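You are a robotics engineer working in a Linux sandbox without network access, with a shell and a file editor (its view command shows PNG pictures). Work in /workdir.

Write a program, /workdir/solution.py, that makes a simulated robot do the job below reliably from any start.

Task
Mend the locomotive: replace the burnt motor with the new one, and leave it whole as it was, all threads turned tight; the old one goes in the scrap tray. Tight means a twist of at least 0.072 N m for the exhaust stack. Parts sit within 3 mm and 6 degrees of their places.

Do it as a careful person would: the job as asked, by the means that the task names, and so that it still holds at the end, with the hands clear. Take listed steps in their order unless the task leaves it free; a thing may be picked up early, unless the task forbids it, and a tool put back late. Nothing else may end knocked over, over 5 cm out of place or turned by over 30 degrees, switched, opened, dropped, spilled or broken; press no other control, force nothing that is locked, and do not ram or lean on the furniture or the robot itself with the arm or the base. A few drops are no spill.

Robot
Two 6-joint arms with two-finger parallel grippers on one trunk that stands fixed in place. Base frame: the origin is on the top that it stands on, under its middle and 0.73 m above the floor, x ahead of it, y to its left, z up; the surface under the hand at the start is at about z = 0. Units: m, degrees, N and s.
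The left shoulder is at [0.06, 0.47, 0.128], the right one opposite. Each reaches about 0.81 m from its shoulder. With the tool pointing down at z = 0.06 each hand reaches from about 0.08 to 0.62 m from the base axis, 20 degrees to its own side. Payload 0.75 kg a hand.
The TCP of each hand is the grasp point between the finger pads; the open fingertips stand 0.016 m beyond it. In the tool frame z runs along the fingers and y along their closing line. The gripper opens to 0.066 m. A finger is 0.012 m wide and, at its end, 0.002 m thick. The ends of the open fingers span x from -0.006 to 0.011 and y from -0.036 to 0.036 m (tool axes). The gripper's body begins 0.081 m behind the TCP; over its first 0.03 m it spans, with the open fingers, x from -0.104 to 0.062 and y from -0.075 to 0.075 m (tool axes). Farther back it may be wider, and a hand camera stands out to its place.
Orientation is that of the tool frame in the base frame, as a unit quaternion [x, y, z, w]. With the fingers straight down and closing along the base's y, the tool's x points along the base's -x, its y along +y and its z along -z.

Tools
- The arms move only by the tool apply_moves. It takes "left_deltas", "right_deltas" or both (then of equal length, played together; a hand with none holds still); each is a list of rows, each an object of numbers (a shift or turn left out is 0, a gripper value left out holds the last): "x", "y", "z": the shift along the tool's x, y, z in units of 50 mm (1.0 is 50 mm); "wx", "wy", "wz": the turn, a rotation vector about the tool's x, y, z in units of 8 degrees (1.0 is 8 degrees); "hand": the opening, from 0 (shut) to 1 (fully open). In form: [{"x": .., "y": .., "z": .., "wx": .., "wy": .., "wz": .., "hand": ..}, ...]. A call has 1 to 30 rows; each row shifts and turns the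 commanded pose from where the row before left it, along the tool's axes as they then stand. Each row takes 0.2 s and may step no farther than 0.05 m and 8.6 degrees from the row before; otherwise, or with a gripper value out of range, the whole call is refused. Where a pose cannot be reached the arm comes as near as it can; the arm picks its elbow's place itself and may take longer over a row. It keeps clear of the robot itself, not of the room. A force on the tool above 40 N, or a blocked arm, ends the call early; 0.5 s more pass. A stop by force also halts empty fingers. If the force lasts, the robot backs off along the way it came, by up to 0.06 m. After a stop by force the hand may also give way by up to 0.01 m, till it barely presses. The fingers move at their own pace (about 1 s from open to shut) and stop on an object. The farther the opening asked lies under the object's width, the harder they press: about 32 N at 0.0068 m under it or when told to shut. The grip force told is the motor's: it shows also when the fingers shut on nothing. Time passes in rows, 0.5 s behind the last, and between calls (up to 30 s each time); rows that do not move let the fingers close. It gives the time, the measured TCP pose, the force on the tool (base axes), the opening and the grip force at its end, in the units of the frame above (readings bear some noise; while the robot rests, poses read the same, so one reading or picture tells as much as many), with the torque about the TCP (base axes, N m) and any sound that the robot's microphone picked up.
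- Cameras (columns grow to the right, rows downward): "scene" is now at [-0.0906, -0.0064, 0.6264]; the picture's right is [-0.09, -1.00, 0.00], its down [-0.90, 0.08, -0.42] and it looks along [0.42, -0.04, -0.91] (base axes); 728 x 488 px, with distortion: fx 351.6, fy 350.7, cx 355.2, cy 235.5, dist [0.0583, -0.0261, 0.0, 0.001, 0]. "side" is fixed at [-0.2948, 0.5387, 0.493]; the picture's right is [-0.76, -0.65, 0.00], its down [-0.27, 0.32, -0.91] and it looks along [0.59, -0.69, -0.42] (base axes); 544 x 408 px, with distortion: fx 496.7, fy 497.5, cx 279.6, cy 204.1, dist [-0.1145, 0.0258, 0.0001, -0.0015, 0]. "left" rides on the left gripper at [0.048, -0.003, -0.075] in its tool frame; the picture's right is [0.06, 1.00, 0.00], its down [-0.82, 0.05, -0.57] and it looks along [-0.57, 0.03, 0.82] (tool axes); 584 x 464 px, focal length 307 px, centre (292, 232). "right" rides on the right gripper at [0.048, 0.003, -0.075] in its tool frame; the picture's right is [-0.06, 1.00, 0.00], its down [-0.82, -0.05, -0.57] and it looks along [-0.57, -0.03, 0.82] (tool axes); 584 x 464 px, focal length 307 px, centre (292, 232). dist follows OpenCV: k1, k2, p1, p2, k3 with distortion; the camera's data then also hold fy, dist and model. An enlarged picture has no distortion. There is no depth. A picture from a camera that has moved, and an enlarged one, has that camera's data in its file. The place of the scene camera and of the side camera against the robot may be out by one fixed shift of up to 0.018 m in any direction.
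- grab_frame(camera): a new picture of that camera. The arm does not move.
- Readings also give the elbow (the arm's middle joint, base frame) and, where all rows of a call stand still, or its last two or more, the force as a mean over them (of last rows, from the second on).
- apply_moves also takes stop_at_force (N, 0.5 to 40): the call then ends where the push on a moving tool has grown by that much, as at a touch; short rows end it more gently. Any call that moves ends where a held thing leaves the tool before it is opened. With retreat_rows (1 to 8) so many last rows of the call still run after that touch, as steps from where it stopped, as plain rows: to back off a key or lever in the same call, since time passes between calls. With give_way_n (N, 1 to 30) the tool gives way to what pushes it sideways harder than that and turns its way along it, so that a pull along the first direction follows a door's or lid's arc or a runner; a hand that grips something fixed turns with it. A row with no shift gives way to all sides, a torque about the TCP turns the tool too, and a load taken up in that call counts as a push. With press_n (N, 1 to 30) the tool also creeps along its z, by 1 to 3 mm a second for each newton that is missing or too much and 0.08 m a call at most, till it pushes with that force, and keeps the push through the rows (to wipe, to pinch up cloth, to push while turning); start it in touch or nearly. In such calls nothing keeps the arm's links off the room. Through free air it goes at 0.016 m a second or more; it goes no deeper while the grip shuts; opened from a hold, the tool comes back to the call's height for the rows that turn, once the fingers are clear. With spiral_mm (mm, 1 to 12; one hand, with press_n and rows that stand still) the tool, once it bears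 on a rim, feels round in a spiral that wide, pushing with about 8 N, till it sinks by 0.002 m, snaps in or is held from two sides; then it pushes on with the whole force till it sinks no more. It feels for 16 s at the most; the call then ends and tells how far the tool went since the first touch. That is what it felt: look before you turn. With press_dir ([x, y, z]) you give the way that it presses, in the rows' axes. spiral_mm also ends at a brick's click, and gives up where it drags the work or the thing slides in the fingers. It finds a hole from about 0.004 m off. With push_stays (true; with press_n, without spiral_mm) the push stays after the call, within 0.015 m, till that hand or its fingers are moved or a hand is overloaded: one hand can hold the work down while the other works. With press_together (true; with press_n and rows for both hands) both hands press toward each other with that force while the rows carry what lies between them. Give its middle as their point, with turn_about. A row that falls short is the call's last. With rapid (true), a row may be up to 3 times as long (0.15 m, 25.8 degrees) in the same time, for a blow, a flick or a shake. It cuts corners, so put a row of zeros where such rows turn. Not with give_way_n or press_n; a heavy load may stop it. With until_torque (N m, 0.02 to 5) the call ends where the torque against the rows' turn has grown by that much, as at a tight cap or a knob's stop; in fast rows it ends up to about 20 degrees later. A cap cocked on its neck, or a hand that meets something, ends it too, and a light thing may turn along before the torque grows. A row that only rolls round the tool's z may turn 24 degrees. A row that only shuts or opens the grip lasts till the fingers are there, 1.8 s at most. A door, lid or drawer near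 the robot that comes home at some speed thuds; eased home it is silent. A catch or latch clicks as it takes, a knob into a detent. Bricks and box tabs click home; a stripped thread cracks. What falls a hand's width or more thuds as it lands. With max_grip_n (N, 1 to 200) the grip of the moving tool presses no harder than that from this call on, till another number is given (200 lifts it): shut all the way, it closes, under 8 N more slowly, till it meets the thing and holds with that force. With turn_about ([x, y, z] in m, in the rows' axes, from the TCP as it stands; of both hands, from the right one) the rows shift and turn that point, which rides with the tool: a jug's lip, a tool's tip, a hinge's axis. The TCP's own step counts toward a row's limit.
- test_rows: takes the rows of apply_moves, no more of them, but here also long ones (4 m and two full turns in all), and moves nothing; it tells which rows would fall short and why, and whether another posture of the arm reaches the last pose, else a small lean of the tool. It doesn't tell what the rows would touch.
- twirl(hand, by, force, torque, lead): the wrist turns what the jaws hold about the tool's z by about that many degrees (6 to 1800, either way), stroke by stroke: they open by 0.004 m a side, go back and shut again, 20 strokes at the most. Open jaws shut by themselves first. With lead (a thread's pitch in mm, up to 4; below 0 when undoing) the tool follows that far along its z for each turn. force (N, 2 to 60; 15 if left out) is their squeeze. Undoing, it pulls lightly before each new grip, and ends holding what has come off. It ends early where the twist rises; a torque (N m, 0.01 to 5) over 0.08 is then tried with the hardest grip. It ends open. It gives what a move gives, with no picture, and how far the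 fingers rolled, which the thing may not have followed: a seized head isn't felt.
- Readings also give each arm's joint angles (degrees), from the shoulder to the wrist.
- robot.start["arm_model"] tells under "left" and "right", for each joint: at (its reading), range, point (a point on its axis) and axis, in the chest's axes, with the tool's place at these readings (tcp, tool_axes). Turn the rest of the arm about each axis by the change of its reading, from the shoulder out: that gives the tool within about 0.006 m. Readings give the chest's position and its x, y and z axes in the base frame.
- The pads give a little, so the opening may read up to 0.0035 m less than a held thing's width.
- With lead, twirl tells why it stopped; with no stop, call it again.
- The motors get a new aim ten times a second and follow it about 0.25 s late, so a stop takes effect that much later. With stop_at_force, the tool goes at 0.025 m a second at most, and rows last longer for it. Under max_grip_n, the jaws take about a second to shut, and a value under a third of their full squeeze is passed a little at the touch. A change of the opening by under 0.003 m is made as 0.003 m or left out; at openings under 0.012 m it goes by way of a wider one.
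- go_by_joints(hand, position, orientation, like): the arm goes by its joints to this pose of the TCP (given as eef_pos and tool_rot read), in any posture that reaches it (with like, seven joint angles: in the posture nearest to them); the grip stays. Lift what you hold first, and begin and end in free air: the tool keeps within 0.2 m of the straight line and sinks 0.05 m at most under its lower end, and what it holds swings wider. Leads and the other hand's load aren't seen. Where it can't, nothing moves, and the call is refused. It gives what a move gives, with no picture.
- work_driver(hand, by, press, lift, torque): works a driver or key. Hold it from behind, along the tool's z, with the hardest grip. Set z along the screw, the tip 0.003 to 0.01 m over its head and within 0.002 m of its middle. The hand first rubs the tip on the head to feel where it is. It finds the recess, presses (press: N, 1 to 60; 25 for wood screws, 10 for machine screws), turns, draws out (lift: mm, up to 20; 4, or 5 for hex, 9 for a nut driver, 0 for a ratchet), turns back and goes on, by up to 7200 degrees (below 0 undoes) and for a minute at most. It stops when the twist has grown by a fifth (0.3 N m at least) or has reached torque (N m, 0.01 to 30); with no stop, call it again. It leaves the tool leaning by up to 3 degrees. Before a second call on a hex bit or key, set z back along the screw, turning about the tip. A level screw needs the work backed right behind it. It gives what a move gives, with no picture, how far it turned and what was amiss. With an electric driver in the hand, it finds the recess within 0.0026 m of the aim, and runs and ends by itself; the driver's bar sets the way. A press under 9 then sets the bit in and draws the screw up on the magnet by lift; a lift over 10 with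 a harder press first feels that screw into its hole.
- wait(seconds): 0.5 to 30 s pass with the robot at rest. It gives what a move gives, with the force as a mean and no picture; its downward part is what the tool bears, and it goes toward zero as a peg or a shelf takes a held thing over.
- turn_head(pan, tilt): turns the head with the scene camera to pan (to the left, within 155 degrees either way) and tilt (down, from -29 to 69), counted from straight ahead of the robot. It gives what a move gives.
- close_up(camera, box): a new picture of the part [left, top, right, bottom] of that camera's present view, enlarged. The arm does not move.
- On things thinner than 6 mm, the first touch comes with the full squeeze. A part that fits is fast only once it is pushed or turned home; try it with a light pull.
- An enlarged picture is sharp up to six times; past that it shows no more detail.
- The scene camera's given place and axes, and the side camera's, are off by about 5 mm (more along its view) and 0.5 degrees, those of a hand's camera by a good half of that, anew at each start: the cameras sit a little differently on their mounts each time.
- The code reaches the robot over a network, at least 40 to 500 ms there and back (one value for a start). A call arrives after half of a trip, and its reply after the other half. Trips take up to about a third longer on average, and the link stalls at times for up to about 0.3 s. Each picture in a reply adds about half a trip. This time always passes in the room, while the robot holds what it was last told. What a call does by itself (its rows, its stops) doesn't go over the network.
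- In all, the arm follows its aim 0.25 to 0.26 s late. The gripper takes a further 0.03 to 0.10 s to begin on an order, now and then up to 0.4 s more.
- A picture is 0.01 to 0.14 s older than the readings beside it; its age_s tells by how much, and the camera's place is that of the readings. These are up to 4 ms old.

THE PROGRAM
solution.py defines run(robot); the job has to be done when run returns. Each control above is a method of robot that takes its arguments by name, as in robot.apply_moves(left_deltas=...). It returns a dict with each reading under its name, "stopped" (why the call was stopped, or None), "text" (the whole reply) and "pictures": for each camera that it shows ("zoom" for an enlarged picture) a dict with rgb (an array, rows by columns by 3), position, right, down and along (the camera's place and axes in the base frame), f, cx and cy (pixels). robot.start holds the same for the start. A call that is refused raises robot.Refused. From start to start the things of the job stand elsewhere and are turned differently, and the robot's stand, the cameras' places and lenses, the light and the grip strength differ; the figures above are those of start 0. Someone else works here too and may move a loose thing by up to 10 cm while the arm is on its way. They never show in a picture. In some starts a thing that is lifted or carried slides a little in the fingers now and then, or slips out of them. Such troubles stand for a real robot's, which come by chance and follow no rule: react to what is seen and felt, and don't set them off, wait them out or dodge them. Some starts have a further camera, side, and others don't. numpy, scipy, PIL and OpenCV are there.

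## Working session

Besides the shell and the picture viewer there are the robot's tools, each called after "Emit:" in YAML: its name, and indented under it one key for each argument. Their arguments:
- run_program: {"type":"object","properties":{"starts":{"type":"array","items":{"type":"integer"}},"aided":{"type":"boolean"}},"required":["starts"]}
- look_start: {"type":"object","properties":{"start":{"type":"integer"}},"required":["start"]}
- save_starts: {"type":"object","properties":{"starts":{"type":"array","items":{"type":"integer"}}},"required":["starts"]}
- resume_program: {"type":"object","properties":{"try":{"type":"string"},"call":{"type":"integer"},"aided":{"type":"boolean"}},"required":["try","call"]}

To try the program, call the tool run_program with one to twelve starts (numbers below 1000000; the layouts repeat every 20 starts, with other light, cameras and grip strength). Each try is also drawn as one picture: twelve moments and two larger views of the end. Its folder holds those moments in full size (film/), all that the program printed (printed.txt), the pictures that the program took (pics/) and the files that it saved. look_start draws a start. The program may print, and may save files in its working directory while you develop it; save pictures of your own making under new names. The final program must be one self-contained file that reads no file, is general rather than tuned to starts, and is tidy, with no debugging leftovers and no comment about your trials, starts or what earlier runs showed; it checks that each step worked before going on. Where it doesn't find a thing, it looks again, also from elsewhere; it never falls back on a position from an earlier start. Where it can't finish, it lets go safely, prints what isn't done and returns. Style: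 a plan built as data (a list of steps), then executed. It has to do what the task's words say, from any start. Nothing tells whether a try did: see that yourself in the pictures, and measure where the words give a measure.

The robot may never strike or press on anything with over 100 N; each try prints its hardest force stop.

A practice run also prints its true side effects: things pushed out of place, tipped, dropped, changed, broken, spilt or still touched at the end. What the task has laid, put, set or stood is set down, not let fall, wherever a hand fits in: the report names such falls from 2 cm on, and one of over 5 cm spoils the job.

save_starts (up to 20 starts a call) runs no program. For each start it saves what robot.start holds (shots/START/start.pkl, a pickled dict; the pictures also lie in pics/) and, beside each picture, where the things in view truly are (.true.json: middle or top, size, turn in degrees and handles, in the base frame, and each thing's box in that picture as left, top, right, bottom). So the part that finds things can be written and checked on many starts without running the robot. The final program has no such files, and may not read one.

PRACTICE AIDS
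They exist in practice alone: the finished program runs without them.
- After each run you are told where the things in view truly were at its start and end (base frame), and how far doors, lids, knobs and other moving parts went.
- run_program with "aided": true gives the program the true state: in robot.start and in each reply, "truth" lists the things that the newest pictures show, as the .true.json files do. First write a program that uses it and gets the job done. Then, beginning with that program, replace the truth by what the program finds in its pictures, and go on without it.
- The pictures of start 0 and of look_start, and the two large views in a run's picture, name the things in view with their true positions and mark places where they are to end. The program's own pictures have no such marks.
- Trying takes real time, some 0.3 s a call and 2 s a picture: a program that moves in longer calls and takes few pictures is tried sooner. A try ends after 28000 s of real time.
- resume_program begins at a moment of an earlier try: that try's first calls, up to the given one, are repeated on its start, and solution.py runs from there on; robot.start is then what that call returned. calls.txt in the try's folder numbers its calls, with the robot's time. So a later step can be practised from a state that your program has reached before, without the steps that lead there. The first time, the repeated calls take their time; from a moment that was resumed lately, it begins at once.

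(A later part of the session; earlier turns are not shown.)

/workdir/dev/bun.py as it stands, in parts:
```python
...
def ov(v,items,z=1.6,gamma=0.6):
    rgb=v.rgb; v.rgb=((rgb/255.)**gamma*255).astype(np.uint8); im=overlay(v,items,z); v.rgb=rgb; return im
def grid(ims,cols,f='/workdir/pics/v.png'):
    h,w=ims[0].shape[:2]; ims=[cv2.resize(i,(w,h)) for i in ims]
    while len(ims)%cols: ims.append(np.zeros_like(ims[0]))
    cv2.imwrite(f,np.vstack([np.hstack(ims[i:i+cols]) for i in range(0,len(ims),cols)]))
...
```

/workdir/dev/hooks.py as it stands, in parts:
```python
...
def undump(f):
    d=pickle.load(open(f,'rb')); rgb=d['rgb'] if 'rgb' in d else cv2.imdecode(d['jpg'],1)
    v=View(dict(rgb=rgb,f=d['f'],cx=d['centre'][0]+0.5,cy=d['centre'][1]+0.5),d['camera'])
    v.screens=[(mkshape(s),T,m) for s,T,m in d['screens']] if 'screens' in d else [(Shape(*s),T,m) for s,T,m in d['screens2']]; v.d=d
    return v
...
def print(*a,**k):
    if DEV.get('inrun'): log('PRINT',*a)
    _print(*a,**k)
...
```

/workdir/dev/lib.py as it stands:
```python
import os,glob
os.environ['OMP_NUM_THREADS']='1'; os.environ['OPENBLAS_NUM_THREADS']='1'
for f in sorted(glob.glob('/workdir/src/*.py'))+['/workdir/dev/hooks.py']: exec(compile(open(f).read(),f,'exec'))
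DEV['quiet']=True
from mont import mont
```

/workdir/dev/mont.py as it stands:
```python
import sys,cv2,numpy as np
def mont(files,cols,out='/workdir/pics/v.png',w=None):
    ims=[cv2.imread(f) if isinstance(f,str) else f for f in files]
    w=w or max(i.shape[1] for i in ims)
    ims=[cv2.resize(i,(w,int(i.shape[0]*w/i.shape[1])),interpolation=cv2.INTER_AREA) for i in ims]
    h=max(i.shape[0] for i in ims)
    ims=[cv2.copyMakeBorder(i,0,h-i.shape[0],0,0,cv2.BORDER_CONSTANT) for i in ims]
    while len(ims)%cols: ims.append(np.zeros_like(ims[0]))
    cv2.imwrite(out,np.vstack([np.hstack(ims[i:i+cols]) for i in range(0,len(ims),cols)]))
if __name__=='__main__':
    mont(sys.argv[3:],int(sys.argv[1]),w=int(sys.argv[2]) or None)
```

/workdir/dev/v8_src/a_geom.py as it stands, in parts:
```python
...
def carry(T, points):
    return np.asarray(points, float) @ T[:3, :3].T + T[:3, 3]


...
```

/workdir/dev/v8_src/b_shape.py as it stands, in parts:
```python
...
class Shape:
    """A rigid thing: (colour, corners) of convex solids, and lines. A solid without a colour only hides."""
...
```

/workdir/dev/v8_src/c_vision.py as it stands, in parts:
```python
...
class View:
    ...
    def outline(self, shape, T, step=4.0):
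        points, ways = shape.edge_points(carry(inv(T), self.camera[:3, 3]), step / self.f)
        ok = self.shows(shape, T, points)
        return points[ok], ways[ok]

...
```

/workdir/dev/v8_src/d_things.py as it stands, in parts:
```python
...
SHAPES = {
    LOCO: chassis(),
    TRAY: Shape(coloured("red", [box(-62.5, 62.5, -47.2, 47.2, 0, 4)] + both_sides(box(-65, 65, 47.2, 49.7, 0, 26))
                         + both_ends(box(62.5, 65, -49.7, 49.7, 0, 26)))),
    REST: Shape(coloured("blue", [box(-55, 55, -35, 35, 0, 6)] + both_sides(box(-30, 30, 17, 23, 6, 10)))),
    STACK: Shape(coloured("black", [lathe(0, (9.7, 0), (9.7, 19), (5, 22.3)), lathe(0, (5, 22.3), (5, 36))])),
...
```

```bash
cd /workdir; sed -n 92,110p runs/047_start93/log.txt | cut -c1-260; cat dev/lv.py; cat src/c_vision.py | sed -n 150,319p
```

```text
[97]   spot [ 320. -185.    0.    0.    0.   30.]
[99] INJECTED exhaust stack [ 380.9 -157.3  116.3    0.3   -0.2   21.1] w 0.0
[99] PRINT Trying to unscrew the exhaust stack: the right hand was stopped: the held thing left the tool.
[99]   recover right
[101]    shut 0.0 23.3
[103]   find right locomotive
[105]    L030 l locomot s=0.94 c=0.93 v=3.5 d=[-0.2 -0.3 -0.1 -0.2  0.2  0.3] T[404 -95  56]y-56t0
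[105]   find right exhaust stack
[105]   hunt right exhaust stack
[112]   H01 study exhaust stack lead [ 380.7 -157.6    0. ] score 0.00 mid [ 399. -133.   23.] down [-0.19 -0.45  0.87] T[ 245 -230   10]y-74t90 23s
[114]   O01 T[ 245 -230   10]y-74t90
[116]   O02 T[ 245 -230   10]y-74t90
[119]   O03 T[ 245 -230   10]y-74t90
[119]   spots [ 416. -173.    0.] [353. -64.  79.] [386. -42.  79.] [360. -94.   0.] [ 261. -221.    0.] [367. -56.  78.] [ 369. -301.   18.] [ 242. -216.    0.]
[126]   H02 study exhaust stack lead [ 416.2 -173.2    0. ] score 0.00 mid [ 432. -166.   19.] down [ 0.56  0.76 -0.34] T[ 245 -230   10]y-74t90 22s
[133]   H03 study exhaust stack lead [353.4 -64.4  78.7] score 0.83 mid [360. -51.  96.] down [0.76 0.65 0.06] T[ 245 -230   10]y-74t90 39s
[133]   choose exhaust stack right w 19 pt [0. 0. 6.] tool down [ 0.36 -0.33  0.87] part down [ 0.94 -0.33  0.06] rest [ 1. -0. -0.] 
[133]   reach_for right exhaust stack
[135]    L031 l stack s=0.62 c=1.00 v=0.4 d=[-1.3 -0.8  1.1  0.4 -0.1  0.2] T[ 245 -230   10]y-74t90
"""view logged fits: lv.py run n n n"""
from bun import *
import sys
ims=[]
for n in sys.argv[2:]:
    v=undump(glob.glob(f'/workdir/runs/{sys.argv[1]}/L{int(n):03d}.pkl')[0]); d=v.d; m=Shape(*d['shape'])
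    im=ov(v,[(m,d['fit'][0])],1.1 if v.size[0]<600 else 0.9,0.7); cv2.putText(im,f"{n} {d['name_']} {d['fit'][1]:.2f} {d['fit'][2]:.2f}",(5,20),0,0.6,(255,255,255),2); ims.append(im)
grid(ims,min(3,len(ims)))
        return Fit(T, found.sum() / telling, colour, 4 * local[:, 2].sum() / self.f / shape.size)

    def likeness(self, points, ways, painted, local, blur):
        """How well an outline and its colours match, to within blur pixels, at each pose in the camera's frame."""
        turn = local[:, :3, :3].transpose(0, 2, 1).astype(np.float32)
        at = points.astype(np.float32) @ turn + local[:, None, :3, 3].astype(np.float32)
        along = ways.astype(np.float32) @ turn
        course = along[..., :2] * at[..., 2:] - at[..., :2] * along[..., 2:]
        way = np.round(np.arctan2(course[..., 0], -course[..., 1]) / np.pi * WAYS).astype(int) % WAYS
        u, v = np.clip(self.pixels(at).round().astype(int), 0, self.size - 1).transpose(2, 0, 1)
        on_edge = 1 / (1 + (self.edge_distance()[way, v, u] / blur) ** 2)
        return on_edge.mean(1) + 0.6 * self.colour_match(painted, local)

    def rough_places(self, shape, guess, unsure, keep):
        """A few likely poses round the guess, by a search that narrows from coarse to fine."""
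        points, ways = self.outline(shape, guess, 3.0)
        if len(points) < 12:
            return []
        thin = np.linspace(0, len(points) - 1, min(len(points), 180)).astype(int)
        points, ways = points[thin], ways[thin]
        painted = self.painted(shape, guess, 250)
        pivot, rng = guess @ pose(shape.middle), np.random.default_rng(0)
        before, after = inv(self.camera) @ pivot, inv(pivot) @ guess
        depth, radius = norm(before[:3, 3]), norm(points - shape.middle, axis=1).mean()
        per_pixel = depth / self.f * np.r_[1, 1, 1, np.full(3, 1 / radius)]
        per_pixel[2] *= min(3, depth / radius)
        trials = np.vstack([np.zeros(6), rng.normal(size=(3000, 6)) * unsure])
        blur = np.clip(np.sort(unsure / per_pixel)[-2] * 0.4, 3, 16)
        while True:
            moves = np.tile(np.eye(4), (len(trials), 1, 1))
            moves[:, :3, :3], moves[:, :3, 3] = Rotation.from_rotvec(trials[:, 3:]).as_matrix(), trials[:, :3]
            merit = self.likeness(points, ways, painted, before @ moves @ after, blur)
            merit -= 0.002 * ((trials / unsure) ** 2).sum(1)
            order, best = np.argsort(-merit), []
            while len(order) and len(best) < (keep if blur <= 2 else 20):
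                best.append(trials[order[0]])
                order = order[norm((trials[order] - best[-1]) / per_pixel, axis=1) > 1.5 * blur]
            if blur <= 2:
                return [pivot @ twist(v) @ after for v in best]
            jitter = np.minimum(per_pixel * blur * 0.6, unsure * 0.5)
            trials = np.vstack([best, np.repeat(best, 60, 0) + rng.normal(size=(60 * len(best), 6)) * jitter])
            blur = max(2, blur * 0.7)

    def locate(self, shape, guess, unsure, keep=4, shakes=12):
        """The best fit of the shape near the guess; unsure is along and about the shape's axes."""
        middle, rng = pose(shape.middle), np.random.default_rng(0)

        def worth(fit):
            return merit_of(fit) - 0.004 * np.sum((untwist(inv(guess @ middle) @ fit.pose @ middle) / unsure) ** 2)

        starts = [guess] + self.rough_places(shape, guess, unsure, keep)
        best = max((self.refine(shape, T, guess, unsure) for T in starts), key=worth)
        for _ in range(shakes):
            pivot = best.pose @ middle
            nearer = unit(inv(pivot)[:3] @ self.camera[:, 3]) * rng.normal() * unsure[2]
            shake = untwist(inv(pivot) @ guess @ middle) * [0, 0, 0, 1, 1, 0] + np.r_[nearer, 0, 0, 0]
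            shake += rng.normal(size=6) * np.minimum(unsure, spread(0.7, 0.7, 1, 0.5))
            best = max(best, self.refine(shape, pivot @ twist(shake) @ inv(middle), guess, unsure), key=worth)
        return best

    def verify(self, shape, guess, unsure, *wider):
        """The fit near the guess, unless a wider search finds one that is clearly better."""
        near, *far = (self.locate(shape, guess, axes) for axes in (unsure, *wider))
        return max([near, *filter(convincing, far)], key=lambda fit: merit_of(fit) + 0.07 * (fit is near))

    def sweep(self, shape, place, radius, yaws=range(0, 360, 45)):
        """The best fit of the shape standing within about that radius of a place, turned any way."""
        unsure = spread(radius / 2 / MM, 5, 1, 16)
        return max((self.locate(shape, pose(place, spin("z", yaw)), unsure, 2, 0) for yaw in yaws), key=merit_of)

    def tumbled(self, shape, guess, rests):
        """The best fit of the shape lying about where the guess does: on a side that it rests on, or any way up."""
        rng, eye, place = np.random.default_rng(0), self.camera[:3, 3], carry(guess, shape.middle)
        blur, floor = 0.055 * shape.size * self.f / norm(place - eye), carry(guess, shape.corners)[:, 2].min()
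        points, paint = shape.face_points(80)
        painted = {name: points[paint == name] for name in COLOURS if (paint == name).any()}
        lies = [(pose(turn=spin("z", yaw)) @ shape.laid(down), 0.0) for down in rests for yaw in range(0, 360, 15)]
        lies += [(shape.laid(-turn[2], turn), rng.uniform(0, 0.012)) for turn in Rotation.random(500, rng).as_matrix()]
        found = []
        for T, rise in lies:
            T = shifted(T, *place[:2], floor + rise)
            points, ways = shape.edge_points(carry(inv(T), eye), 2 * blur / self.f)
            ok = ~shape.hides(carry(inv(T), eye), points)
            trials = np.tile(T, (200, 1, 1))
            trials[:, :2, 3] += rng.normal(size=(200, 2)) * shape.size / 6
            likeness = self.likeness(points[ok], ways[ok], painted, inv(self.camera) @ trials, blur)
            found.append((likeness.max(), trials[likeness.argmax()]))
        unsure = spread(60 * shape.size, 60 * shape.size, 9, 9)
        fits = sorted((self.locate(shape, T, unsure, 2, 0) for _, T in sorted(found, key=first)[-24:]), key=evidence)
        return max((self.locate(shape, fit.pose, 0.7 * unsure, 3, 6) for fit in fits[-4:]), key=evidence)

    def blobs(self, colour, radius, paper):
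        """(strength, place) of the spots of about that radius where the table, short of the paper, has that colour."""
        x, y = np.meshgrid(np.arange(-0.15, 0.75, 3 * MM), np.arange(-0.65, 0.65, 3 * MM))
        table, eye = np.stack([x, y, 0 * x], axis=2), self.camera[:3, 3]
        seen = (x < np.interp(y, paper[:, 1], paper[:, 0])) & (np.hypot(x, y) > 0.055)
        seen &= np.hypot(x - eye[0], y - eye[1]) < 1.5 * eye[2]
        seen[seen] = self.in_sight(table[seen], self.screens)
        if not seen.any():
            return []
        rgb = cv2.remap(self.image, self.project(table).astype(np.float32), None, cv2.INTER_LINEAR) + 1
        match = COLOURS[colour](*cv2.split(rgb * WOOD / np.median(rgb[seen], axis=0) + 6)) * seen
        near, wide = (gaussian_filter(match, blur) / np.maximum(gaussian_filter(seen * 1.0, blur), least)
                      for blur, least in ((0.23 * radius / MM, 0.6), (0.58 * radius / MM, 0.3)))
        strength = near - 0.9 * wide
        peak = (strength == maximum_filter(strength, int(radius / MM))) & (strength > 0.05)
        return list(zip(strength[peak], table[peak]))

    def patches(self, colour, z):
        """The places on the level z of the patches of a colour, the largest first."""
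        mask = cv2.morphologyEx((self.colour(colour) > 0.5).astype(np.uint8), cv2.MORPH_CLOSE, np.ones((5, 5)))
        _, _, stats, centres = cv2.connectedComponentsWithStats(mask)
        return [self.on_level(centres[k], z) * [1, 1, 0] for k in 1 + np.argsort(-stats[1:, 4]) if stats[k, 4] > 40]

    def paper_foot(self):
        """Points along the line where, going away from the robot, the wood gives way to paper or wall."""
        x, y = np.meshgrid(np.arange(0.15, 0.85, 0.005), np.arange(-0.45, 0.45, 0.01))
        table = np.c_[x.ravel(), y.ravel(), np.zeros(x.size)]
        seen = self.in_sight(table, self.screens).reshape(x.shape)
        pixel = self.project(table).astype(np.float32).reshape(*x.shape, 2)
        red, _, blue = cv2.split(cv2.remap(self.image, pixel, None, cv2.INTER_LINEAR) + 1)
        wood = seen & (x < 0.4)
        pale = seen & (blue / red > 1.25 * np.median((blue / red)[wood])) & (red > 0.6 * np.median(red[wood]))
        pale = cv2.morphologyEx(pale.astype(np.uint8), cv2.MORPH_OPEN, np.ones((3, 3)))
        foot = grey_opening(np.where(pale.any(1), x[0, pale.argmax(1)], x.max()), 15)
        return np.c_[foot, y[:, 0], np.zeros(len(y))]


def merit_of(fit):
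    return fit.score + 0.5 * fit.colour


def evidence(fit):
    """How much speaks for a fit: the edges found, less those missed, and the colours."""
    return (0.5 * fit.score - 0.2) * fit.length + 0.5 * fit.colour


def agreement(views, shape, T):
    """Fits the shape to one view after the other. Gives all the evidence, the pose, and the second best score."""
    fits = []
    for view in views:
        fits.append(view.locate(shape, T, spread(2.5, 2.5, 3, 3), 1, 2))
        T = fits[-1].pose if fits[-1].score > 0.5 else T
    return sum(map(evidence, fits)), T, sorted(fit.score * convincing(fit) for fit in fits)[-2:][0]


def convincing(fit):
    return fit.score > 0.4 and fit.colour > 0.15 and merit_of(fit) > 0.75


def told_camera(picture):
    axes = np.c_[picture["right"], picture["down"], picture["along"]]
    return pose(picture["position"], Rotation.from_matrix(axes).as_matrix())


COLOURS = {
    "yellow": lambda r, g, b: ramp(b / r, 0.42, 0.27) * ramp(g / r, 0.35, 0.48) * ramp(r, 28, 52),
    "red": lambda r, g, b: ramp(g / r, 0.55, 0.38) * ramp(b / g, 0.5, 0.7) * ramp(r, 30, 50),
    "green": lambda r, g, b: ramp(g / r, 1.05, 1.3) * ramp(g / b, 1.0, 1.2),
    "blue": lambda r, g, b: ramp(b / r, 1.1, 1.4) * ramp(b / g, 1.0, 1.2),
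    "pale": lambda r, g, b: ramp(b / r, 0.55, 0.7) * ramp(r, 70, 110) * ramp(b / r, 1.4, 1.2),
    "black": lambda r, g, b: ramp(r + g + b, 260, 160),
    "sooty": lambda r, g, b: ramp(r + g + b, 300, 60),
    "white": lambda r, g, b: ramp(b / r, 0.6, 0.75) * ramp(r + g + b, 220, 450),
    "glare": lambda r, g, b: ramp(r + g + b, 735, 765),
}
WOOD = np.array([190.0, 145.0, 95.0])
MISTAKEN_FOR = {"sooty": ("black", "dark"), "white": ("pale", "grey", "blue")}
```

```bash
cd /workdir/dev; cat bun.py; cat > hv.py <<'E'
from bun import *
import sys
ims=[]
for n in sys.argv[2:]:
  for f in sorted(glob.glob(f'/workdir/runs/{sys.argv[1]}/{n}*.pkl')):
    v=undump(f); d=v.d; m=Shape(*d['shape'])
    im=ov(v,[(m,d['fit'][0])],0.9,0.7); cv2.putText(im,f"{f[-9:-4]} {d['fit'][1]:.2f}",(5,20),0,0.6,(255,255,255),2); ims.append(im)
grid(ims,min(3,len(ims)))
E
python hv.py 047_start93 H03 H04 O0[123]; sed -n 1,150p ../src/c_vision.py
```

```text
from lib import *
def epts(m,eye,step):
    front=np.r_[m.planes[:,:3]@eye+m.planes[:,3]>0,True]
    a,b=front[m.edges[:,2]],front[m.edges[:,3]]
    edges=m.edges[(a!=b)|(a&b&m.sharp)]
    A,B=m.corners[edges[:,0]],m.corners[edges[:,1]]
    length=norm(unit(A-eye)-unit(B-eye),axis=1)/step+1e-9
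    ends=np.cumsum(length); u=np.arange(0.5,length.sum()); k=np.searchsorted(ends,u)
    t=1-(ends[k]-u)/length[k]
    return edges[k,:2],t,A[k]+(B-A)[k]*t[:,None],unit(B-A)[k]
def bundle(geom,par,free,views,radii,sig=3.0):
    par=dict(par); nf=len(free); N=nf+6*len(views)
    flat=lambda g: np.vstack([p for _,p in g[0]]+list(g[1]))*MM
    for R in radii:
        cache={}; st=[]
        for i,o in enumerate(views):
            a=o.get('args',())
            if a not in cache:
                m=Shape(*geom(par,*a)); cache[a]=(m,[(flat(geom({**par,k:par[k]+0.01},*a))-m.corners)/0.01 for k in free])
            m,dV=cache[a]; v,T=o['v'],o['T']; o['m']=m
            e,t,P,D=epts(m,carry(inv(T),v.camera[:3,3]),3/v.f); ok=v.shows(m,T,P); e,t,P,D=e[ok],t[ok],P[ok],D[ok]
            L=inv(v.camera)@T; C=carry(L,P); uv=v.pixels(C); n=unit(v.pixels(carry(L,P+0.1*MM*D))-uv)[:,::-1]*[-1,1]
            d,w=v.nearest_edges(uv,n,R); r=-d
            g=np.c_[n*v.f/C[:,2:],-(n*C[:,:2]).sum(1)*v.f/C[:,2]**2]@L[:3,:3]
            J=np.zeros((len(e),N)); k=nf+6*i; J[:,k:k+6]=np.c_[g,np.cross(P,g)]
            for j in range(nf): J[:,j]=((dV[j][e[:,0]]*(1-t[:,None])+dV[j][e[:,1]]*t[:,None])*g).sum(1)
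            st.append((J,r,w)); good=(w>0.3)&(abs(r)<1); o['q']=(round(good.mean(),2),round(float(np.sqrt(np.mean(r[good]**2))),2))
        J,r,w=[np.concatenate(x) for x in zip(*st)]; x=np.zeros(N)
        pri=np.r_[np.full(nf,1/sig**2),np.concatenate([np.repeat(1/np.array(o.get('prior',(0.01,0.1)))**2,3) for o in views])]
        for it in range(6):
            rr=r+J@x; sg=max(0.6,R*0.4*0.85**it); W=w/(1+(rr/sg)**2)**2/(sg*sg*4)
            H=J.T@(J*W[:,None])+np.diag(pri); x=-np.linalg.solve(H,J.T@(W*r))
        for j,k in enumerate(free): par[k]+=x[j]
        for i,o in enumerate(views): o['T']=o['T']@twist(x[nf+6*i:nf+6*i+6])
    sd=np.sqrt(np.diag(inv(H)))
    print(', '.join(f'{k}={par[k]:.2f}({sd[j]:.2f})' for j,k in enumerate(free))); print([tuple(map(float,o['q'])) for o in views])
    return par
def ov(v,items,z=1.6,gamma=0.6):
    rgb=v.rgb; v.rgb=((rgb/255.)**gamma*255).astype(np.uint8); im=overlay(v,items,z); v.rgb=rgb; return im
def grid(ims,cols,f='/workdir/pics/v.png'):
    h,w=ims[0].shape[:2]; ims=[cv2.resize(i,(w,h)) for i in ims]
    while len(ims)%cols: ims.append(np.zeros_like(ims[0]))
    cv2.imwrite(f,np.vstack([np.hstack(ims[i:i+cols]) for i in range(0,len(ims),cols)]))
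def tap(x0,x1,y0,y1,z0,z1,c,h):
    x0,x1=sorted((x0,x1)); y0,y1=sorted((y0,y1))
    return np.vstack([box(x0,x1,y0,y1,z0,z1-h),box(x0+c,x1-c,y0+c,y1-c,z1,z1)[::2]])
# --------------------------------------------------------------------------------- vision

Fit = namedtuple("Fit", "pose score colour length")
WAYS = 12


def ramp(x, low, high):
    return np.clip((x - low) / (high - low), 0, 1)


class View:
    """One picture. camera is its pose in the base frame; screens are (shape, pose, margin) in the way."""

    def __init__(self, picture, camera=None):
        rgb, self.f = picture["rgb"], picture["f"]
        self.centre = np.array([picture["cx"], picture["cy"]]) - 0.5
        if picture.get("dist") is not None:
            K = np.array([[self.f, 0, self.centre[0]], [0, self.f, self.centre[1]], [0, 0, 1]])
            lens = K.copy()
            lens[1, 1] = picture["fy"]
            rgb = cv2.undistort(rgb, lens, np.array(picture["dist"]), None, K)
        self.camera = told_camera(picture) if camera is None else camera
        self.rgb, self.size = rgb, np.array(rgb.shape[1::-1])
        self.image = cv2.GaussianBlur(rgb.astype(np.float32), (0, 0), 0.7)
        self.screens, self.maps = [], {}

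    def project(self, points):
        return self.pixels(carry(inv(self.camera), points))

    def pixels(self, local):
        return local[..., :2] / np.maximum(local[..., 2:], MM) * self.f + self.centre

    def on_level(self, pixel, z):
        """Where the ray through a pixel meets the level z."""
        ray = self.camera[:3, :3] @ np.r_[(np.asarray(pixel) - self.centre) / self.f, 1]
        return self.camera[:3, 3] + ray * (z - self.camera[2, 3]) / ray[2]

    def in_sight(self, points, screens):
        pixel = self.project(points)
        ok = ((pixel > 3) & (pixel < self.size - 4)).all(1)
        for shape, T, margin in screens:
            back = inv(T)
            ok[ok] = ~shape.hides(carry(back, self.camera[:3, 3]), carry(back, points[ok]), margin)
        return ok

    def shows(self, shape, T, points):
        """Which points of the shape at T are in the picture and in plain sight."""
        return self.in_sight(carry(T, points), [(shape, T, -0.15 * MM)] + self.screens)

    def outline(self, shape, T, step=4.0):
        points, ways = shape.edge_points(carry(inv(T), self.camera[:3, 3]), step / self.f)
        ok = self.shows(shape, T, points)
        return points[ok], ways[ok]

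    def balanced(self):
        """Takes the colour cast out, going by the wood of the table before the robot."""
        table = np.array(list(product(np.arange(0.1, 0.3, 0.01), np.arange(-0.3, 0.3, 0.02), [0])))
        u, v = self.project(table[self.in_sight(table, [])]).astype(int).T
        gains = WOOD / np.median(self.image[v, u], axis=0)
        self.image *= gains / gains.mean()
        return self

    def colour(self, name):
        """How much each pixel looks like a named colour, 0 to 1."""
        if name not in self.maps:
            r, g, b = cv2.split(cv2.GaussianBlur(self.image, (0, 0), 1.0) + 6)
            self.maps[name] = COLOURS[name](r, g, b).astype(np.float32)
        return self.maps[name]

    def edge_distance(self):
        """For each of a dozen directions, how far each pixel is from an edge that runs that way."""
        if "edges" not in self.maps:
            image = cv2.GaussianBlur(self.image, (0, 0), 0.7)
            light = cv2.GaussianBlur(norm(image, axis=2), (0, 0), 1.5) + 60
            dx, dy = (cv2.Sobel(image, cv2.CV_32F, *d) / 8 / light[..., None] for d in ((1, 0), (0, 1)))
            xx, yy, xy = (dx * dx).sum(2), (dy * dy).sum(2), (dx * dy).sum(2)
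            angle, strength = 0.5 * np.arctan2(2 * xy, xx - yy), np.sqrt(xx + yy) * 10000
            found = cv2.Canny((strength * np.cos(angle)).astype(np.int16), (strength * np.sin(angle)).astype(np.int16),
                              200, 380, L2gradient=True) > 0
            turn = angle / np.pi * WAYS
            self.maps["edges"] = np.stack([cv2.distanceTransform(
                (~(found & (abs((turn - k + WAYS / 2) % WAYS - WAYS / 2) < 1.1))).astype(np.uint8), cv2.DIST_L2, 3)
                for k in range(WAYS)]).clip(0, 99)
        return self.maps["edges"]

    def nearest_edges(self, pixel, normal, reach):
        """How far along each normal the likeliest edge lies, and how clear it is."""
        offset = np.arange(-reach - 1, reach + 1.01, 0.5)
        along = normal[:, ::-1] * [1, -1]
        profile = 0
        for k in range(-2, 3):
            at = ((pixel + k * along)[:, None] + offset[:, None] * normal[:, None]).astype(np.float32)
            profile = profile + cv2.remap(self.image, at, None, cv2.INTER_LINEAR, borderMode=cv2.BORDER_REPLICATE) / 5
        slope, offset = norm(profile[:, 2:] - profile[:, :-2], axis=2), offset[1:-1]
        contrast = slope / (norm(profile[:, 1:-1], axis=2) + 60)
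        peak = (slope[:, 1:-1] >= slope[:, :-2]) & (slope[:, 1:-1] > slope[:, 2:])
        merit = peak * np.minimum(contrast[:, 1:-1], 0.08) * np.exp(-0.5 * (offset[1:-1] / (0.6 * reach)) ** 2)
        row, i = np.arange(len(pixel)), merit.argmax(1) + 1
        a, b, c = slope[row, i - 1], slope[row, i], slope[row, i + 1]
        fine = 0.5 * np.clip(0.5 * (a - c) / np.minimum(a - 2 * b + c, -1e-6), -1, 1)
        return offset[i] + fine, ramp(contrast[row, i], 0.015, 0.055) * peak.any(1)

    def painted(self, shape, T, count=900):
        """Points on the faces in sight, by colour."""
        if not len(shape.paint):
            return {}
        points, paint = shape.face_points(count)
        ok = self.shows(shape, T, points)
        return {name: points[ok & (paint == name)] for name in COLOURS if (ok & (paint == name)).any()}

    def colour_match(self, painted, local):
        """The share of the painted points that show their colour, for each pose in the camera's frame."""
        total, count = np.zeros(len(local)), 0
        for name, points in painted.items():
            pixel = self.pixels(points @ local[:, :3, :3].transpose(0, 2, 1) + local[:, None, :3, 3])
            u, v = np.clip(pixel.round().astype(int), 0, self.size - 1).transpose(2, 0, 1)
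            total += self.colour(name)[v, u].sum(1)
            count += len(points)
        return total / count if count else total + 1

    def refine(self, shape, T, guess, unsure, reaches=(6, 4, 3, 2, 2)):
        """Pulls the shape's edges onto those of the picture, from T on and not far from the guess."""
        pivot = guess @ pose(shape.middle)
        to_camera, firm = inv(self.camera), 1 / unsure ** 2
        for reach in reaches:
            points, ways = self.outline(shape, T)
            if len(points) < 12:
                return Fit(T, 0.0, 0.0, 0.0)
            pixel = self.project(carry(T, points))
            normal = unit(self.project(carry(T, points + 0.1 * MM * ways)) - pixel)[:, ::-1] * [-1, 1]
            offset, clear = self.nearest_edges(pixel, normal, reach)
            target = pixel + offset[:, None] * normal
            for k in range(5):
                world = carry(T, points)
                local = carry(to_camera, world)
                miss = ((self.pixels(local) - target) * normal).sum(1)
                pull = np.c_[normal, -(normal * local[:, :2]).sum(1) / local[:, 2]] * self.f / local[:, 2:]
                pull = pull @ to_camera[:3, :3] @ pivot[:3, :3]
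                J = np.c_[pull, np.cross(carry(inv(pivot), world), pull)]
                scale = max(0.6, 0.35 * reach * 0.8 ** k)
                weight = clear / (1 + (miss / scale) ** 2) ** 2 / (8 * scale ** 2)
                strayed = untwist(inv(pivot) @ T @ inv(guess) @ pivot)
                slope = J.T @ (weight * miss) + firm * strayed
                step = np.linalg.solve(J.T @ (J * weight[:, None]) + np.diag(firm), slope)
                T = pivot @ twist(-step) @ inv(pivot) @ T
        colour = self.colour_match(self.painted(shape, T), (to_camera @ T)[None])[0]
        found = (clear > 0.3) & (abs(miss) < 1)
        u, v = pixel[~found].round().astype(int).T
        telling = len(found) - 0.5 * self.colour("glare")[v, u].sum()
        return Fit(T, found.sum() / telling, colour, 4 * local[:, 2].sum() / self.f / shape.size)
```

View /workdir/pics/v.png

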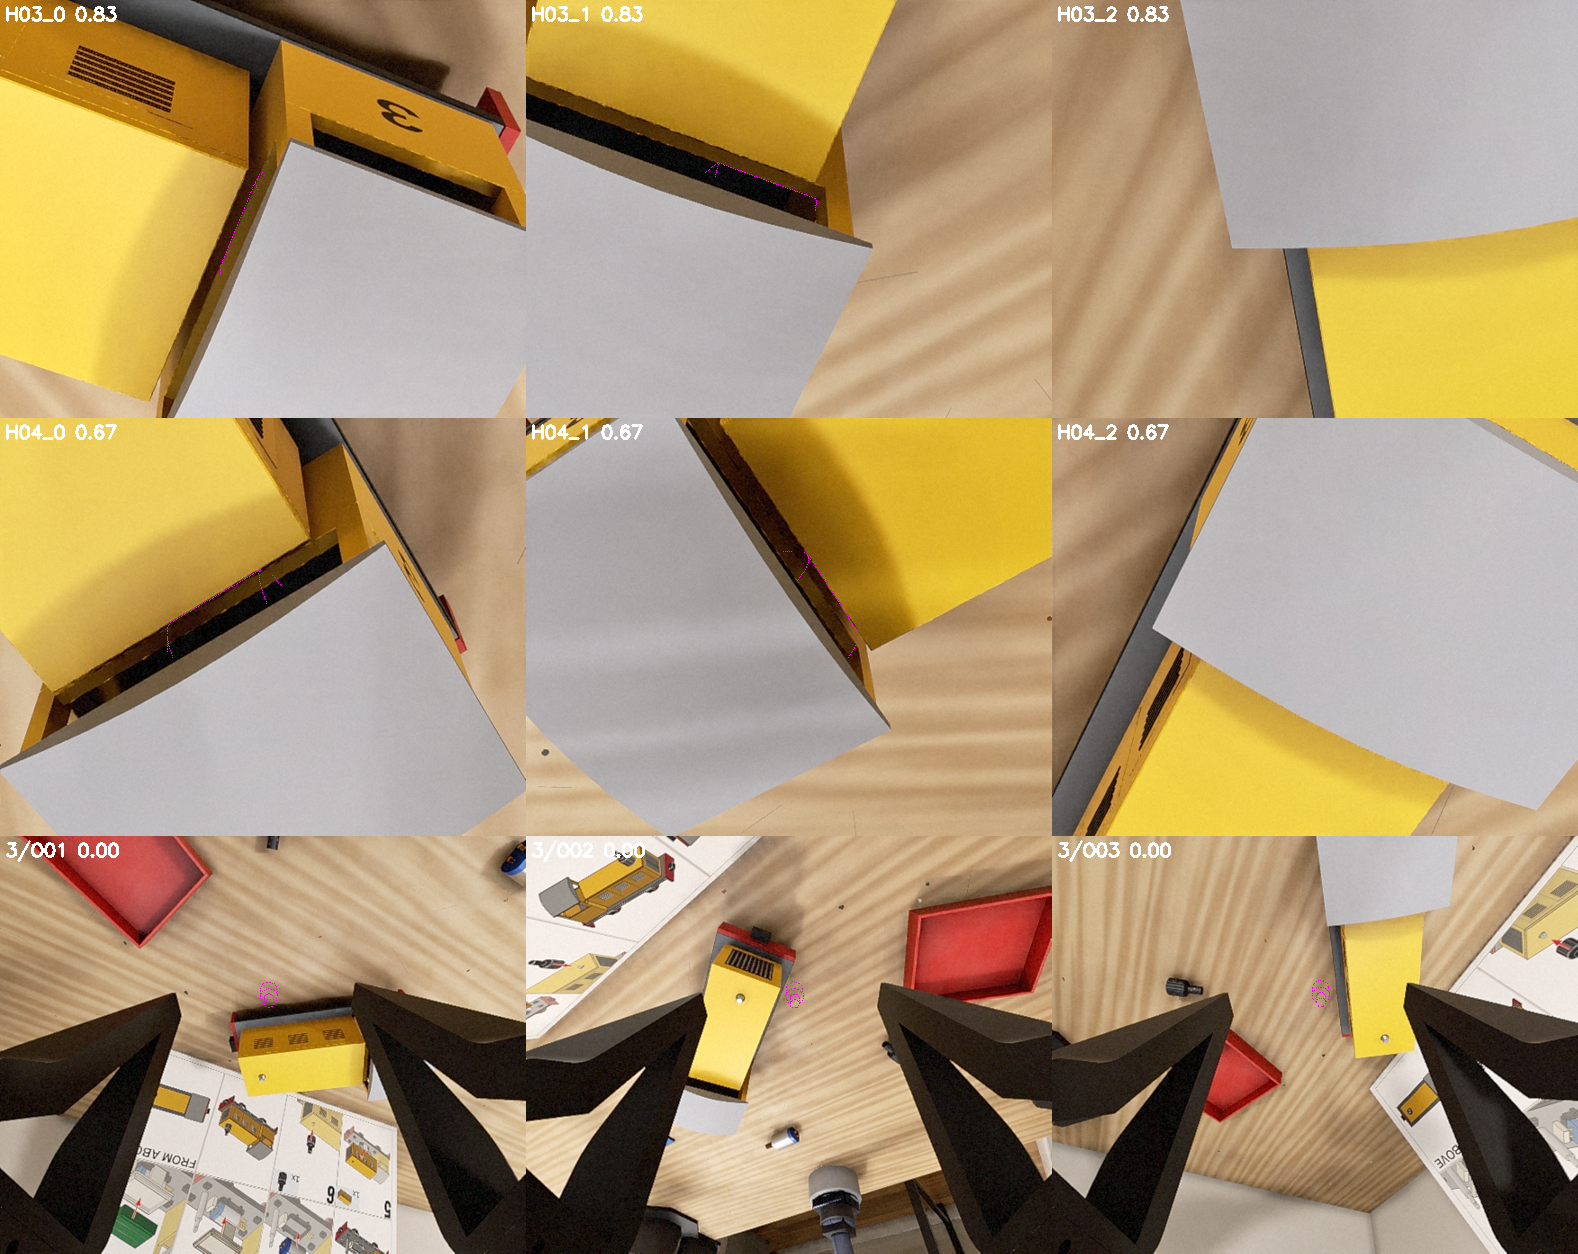

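```bash
cd /workdir/dev; cat > lens.py <<'E'
from lib import *
import re,sys
out=[]
for f in sorted(glob.glob('/workdir/runs/0[34]*/H*_0.pkl')):
    try:
        vs=[undump(g) for g in sorted(glob.glob(f[:-5]+'*.pkl'))]
    except Exception as e: continue
    d=vs[0].d; T,score=d['fit'][:2]; name=d['name_']
    if score<0.5: continue
    sh=SHAPES[name]; L=[]
    for v in vs:
        p,_=v.outline(sh,T); L.append(4*carry(inv(v.camera)@T,p)[:,2].sum()/v.f/sh.size if len(p) else 0)
    t=[t for t in d['truth'] or [] if t['name'].endswith(name) and 'centre' in t]
    err=norm(carry(T,sh.middle)-t[0]['centre'])*1000 if t else -1
    out.append((sorted(L)[-2:][0],f[14:],name,round(score,2),np.round(L,1),round(err)))
for o in sorted(out,key=first)[:45]: print(round(o[0],2),*o[1:])
print(len(out)); print('false:')
for o in sorted(out,key=first):
    if o[-1]>20: print(round(o[0],2),*o[1:])
E
python lens.py
```

```text
0.47 047_start93/H05_0.pkl exhaust stack 0.68 [0.5 0.5 0. ] 240
0.48 047_start93/H03_0.pkl exhaust stack 0.83 [0.5 0.6 0. ] 230
0.66 047_start93/H04_0.pkl exhaust stack 0.67 [0.8 0.7 0. ] 238
0.78 047_start93/H06_0.pkl exhaust stack 0.7 [0.8 0.8 0. ] 239
0.98 039_start42/H01_0.pkl exhaust stack 0.98 [1.  1.7 0.8] 16
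2.19 035_start3/H02_0.pkl burnt motor 0.74 [2.2 2.  2.8] 19
2.56 039_start51/H06_0.pkl motor clip 0.53 [2.6 2.7 2.4] 241
2.78 046_start74/H05_0.pkl burnt motor 0.83 [2.8 2.8 0. ] 10
2.94 044_start54/H01_0.pkl engine bonnet 0.95 [2.8 3.2 2.9] 10
3.01 046_start66/H04_0.pkl exhaust stack 0.84 [3.  3.6 1.4] 12
3.17 039_start41/H11_0.pkl burnt motor 0.8 [3.2 4.  3. ] 4
3.34 035_start3/H01_0.pkl engine bonnet 1.0 [3.  3.3 3.3] 23
3.36 045_start58/H02_0.pkl exhaust stack 0.77 [3.4 3.3 3.4] 2
3.41 045_start58/H01_0.pkl exhaust stack 0.82 [3.4 3.4 3.2] 3
3.42 042_start58/H06_0.pkl exhaust stack 0.8 [3.5 3.4 3.1] 2
3.43 046_start69/H03_0.pkl exhaust stack 0.83 [3.4 3.1 3.4] 5
3.43 039_start41/H14_0.pkl exhaust stack 0.75 [3.4 3.4 3.3] 5
3.44 042_start58/H09_0.pkl exhaust stack 0.82 [3.5 3.4 3.1] 2
3.44 035_start9/H08_0.pkl exhaust stack 0.78 [3.4 3.4 3.4] 6
3.45 042_start58/H04_0.pkl exhaust stack 0.81 [3.4 3.5 3.1] 2
3.45 042_start59/H03_0.pkl exhaust stack 0.75 [3.1 3.4 3.5] 4
3.45 042_start58/H08_0.pkl exhaust stack 0.82 [3.5 3.4 3.1] 2
3.45 042_start58/H05_0.pkl exhaust stack 0.79 [3.5 3.4 3.2] 2
3.45 047_start99/H01_0.pkl engine bonnet 0.97 [3.5 6.1 1.9] 7
3.46 046_start69/H04_0.pkl exhaust stack 0.83 [3.2 3.5 3.5] 5
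3.46 039_start42/H02_0.pkl exhaust stack 0.74 [3.5 3.4 3.6] 16
3.46 035_start5/H01_0.pkl exhaust stack 0.81 [3.5 3.5 2.3] 4
3.47 042_start58/H07_0.pkl exhaust stack 0.82 [3.5 3.5 3.1] 2
3.47 042_start58/H03_0.pkl exhaust stack 0.87 [3.5 3.5 3.1] 2
3.48 042_start59/H02_0.pkl exhaust stack 0.71 [3.5 3.5 3.2] 4
3.49 042_start43/H05_0.pkl exhaust stack 0.78 [3.5 3.6 3.5] 15
3.5 046_start66/H05_0.pkl exhaust stack 0.86 [3.5 3.6 3.5] 13
3.5 035_start9/H06_0.pkl exhaust stack 0.73 [3.4 3.5 3.5] 4
3.5 046_start60/H06_0.pkl exhaust stack 0.79 [3.5 3.5 3.5] 21
3.51 039_start42/H03_0.pkl exhaust stack 0.72 [3.4 3.5 3.5] 15
3.51 039_start50/H04_0.pkl exhaust stack 0.84 [3.4 3.6 3.5] 9
3.51 042_start58/H01_0.pkl exhaust stack 0.51 [2.4 3.5 3.5] 3
3.52 035_start5/H03_0.pkl exhaust stack 0.76 [3.6 3.5 3.4] 2
3.53 042_start55/H02_0.pkl exhaust stack 0.82 [3.6 3.5 3.5] 3
3.53 039_start41/H16_0.pkl exhaust stack 0.75 [3.6 3.5 3.5] 5
3.53 042_start51/H01_0.pkl engine bonnet 0.94 [6.1 3.5 3.5] 6
3.53 042_start58/H02_0.pkl exhaust stack 0.78 [3.5 3.6 3.5] 2
3.54 042_start59/H04_0.pkl exhaust stack 0.78 [3.5 3.5 3.5] 5
3.55 035_start5/H02_0.pkl exhaust stack 0.76 [3.6 3.5 3.5] 2
3.57 039_start41/H15_0.pkl exhaust stack 0.75 [3.6 3.5 3.6] 5
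229
false:
0.47 047_start93/H05_0.pkl exhaust stack 0.68 [0.5 0.5 0. ] 240
0.48 047_start93/H03_0.pkl exhaust stack 0.83 [0.5 0.6 0. ] 230
0.66 047_start93/H04_0.pkl exhaust stack 0.67 [0.8 0.7 0. ] 238
0.78 047_start93/H06_0.pkl exhaust stack 0.7 [0.8 0.8 0. ] 239
2.56 039_start51/H06_0.pkl motor clip 0.53 [2.6 2.7 2.4] 241
3.34 035_start3/H01_0.pkl engine bonnet 1.0 [3.  3.3 3.3] 23
3.5 046_start60/H06_0.pkl exhaust stack 0.79 [3.5 3.5 3.5] 21
4.27 046_start60/H01_0.pkl new motor 0.87 [4.2 4.3 4.3] 23
4.32 039_start43/H05_0.pkl new motor 0.8 [4.3 4.7 4.1] 24
4.35 039_start43/H04_0.pkl new motor 0.75 [4.4 4.3 3.7] 24
4.55 039_start40/H03_0.pkl engine bonnet 0.91 [5.1 4.3 4.5] 23
4.72 039_start40/H02_0.pkl new motor 0.89 [5.  4.7 3.1] 24
4.76 039_start43/H06_0.pkl new motor 0.86 [4.7 5.1 4.8] 25
4.87 046_start60/H03_0.pkl new motor 0.86 [4.9 4.8 4.9] 22
4.97 035_start0/H01_0.pkl new motor 0.9 [4.9 5.  5.1] 22
4.98 046_start60/H04_0.pkl new motor 0.81 [5.  5.  5.1] 23
5.01 039_start43/H02_0.pkl new motor 0.8 [5.  5.4 4.7] 27
7.53 035_start5/H07_0.pkl motor clip 0.53 [5.8 7.5 8.1] 89
7.55 035_start5/H11_0.pkl motor clip 0.55 [6.  7.5 8.1] 87
9.25 046_start63/H04_0.pkl battery pack 0.99 [8.1 9.3 9.3] 22
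9.37 039_start47/H13_0.pkl motor clip 0.51 [10.6  9.4  8.7] 311
9.72 035_start5/H19_0.pkl motor clip 0.52 [ 9.7  7.8 10.1] 94
9.95 035_start5/H15_0.pkl motor clip 0.54 [10.   8.  10.5] 103
10.83 035_start0/H03_0.pkl motor clip 0.74 [10.8 10.1 14.9] 22
14.94 036_start20/H01_0.pkl motor clip 0.78 [14.9 14.9 14.9] 23
```

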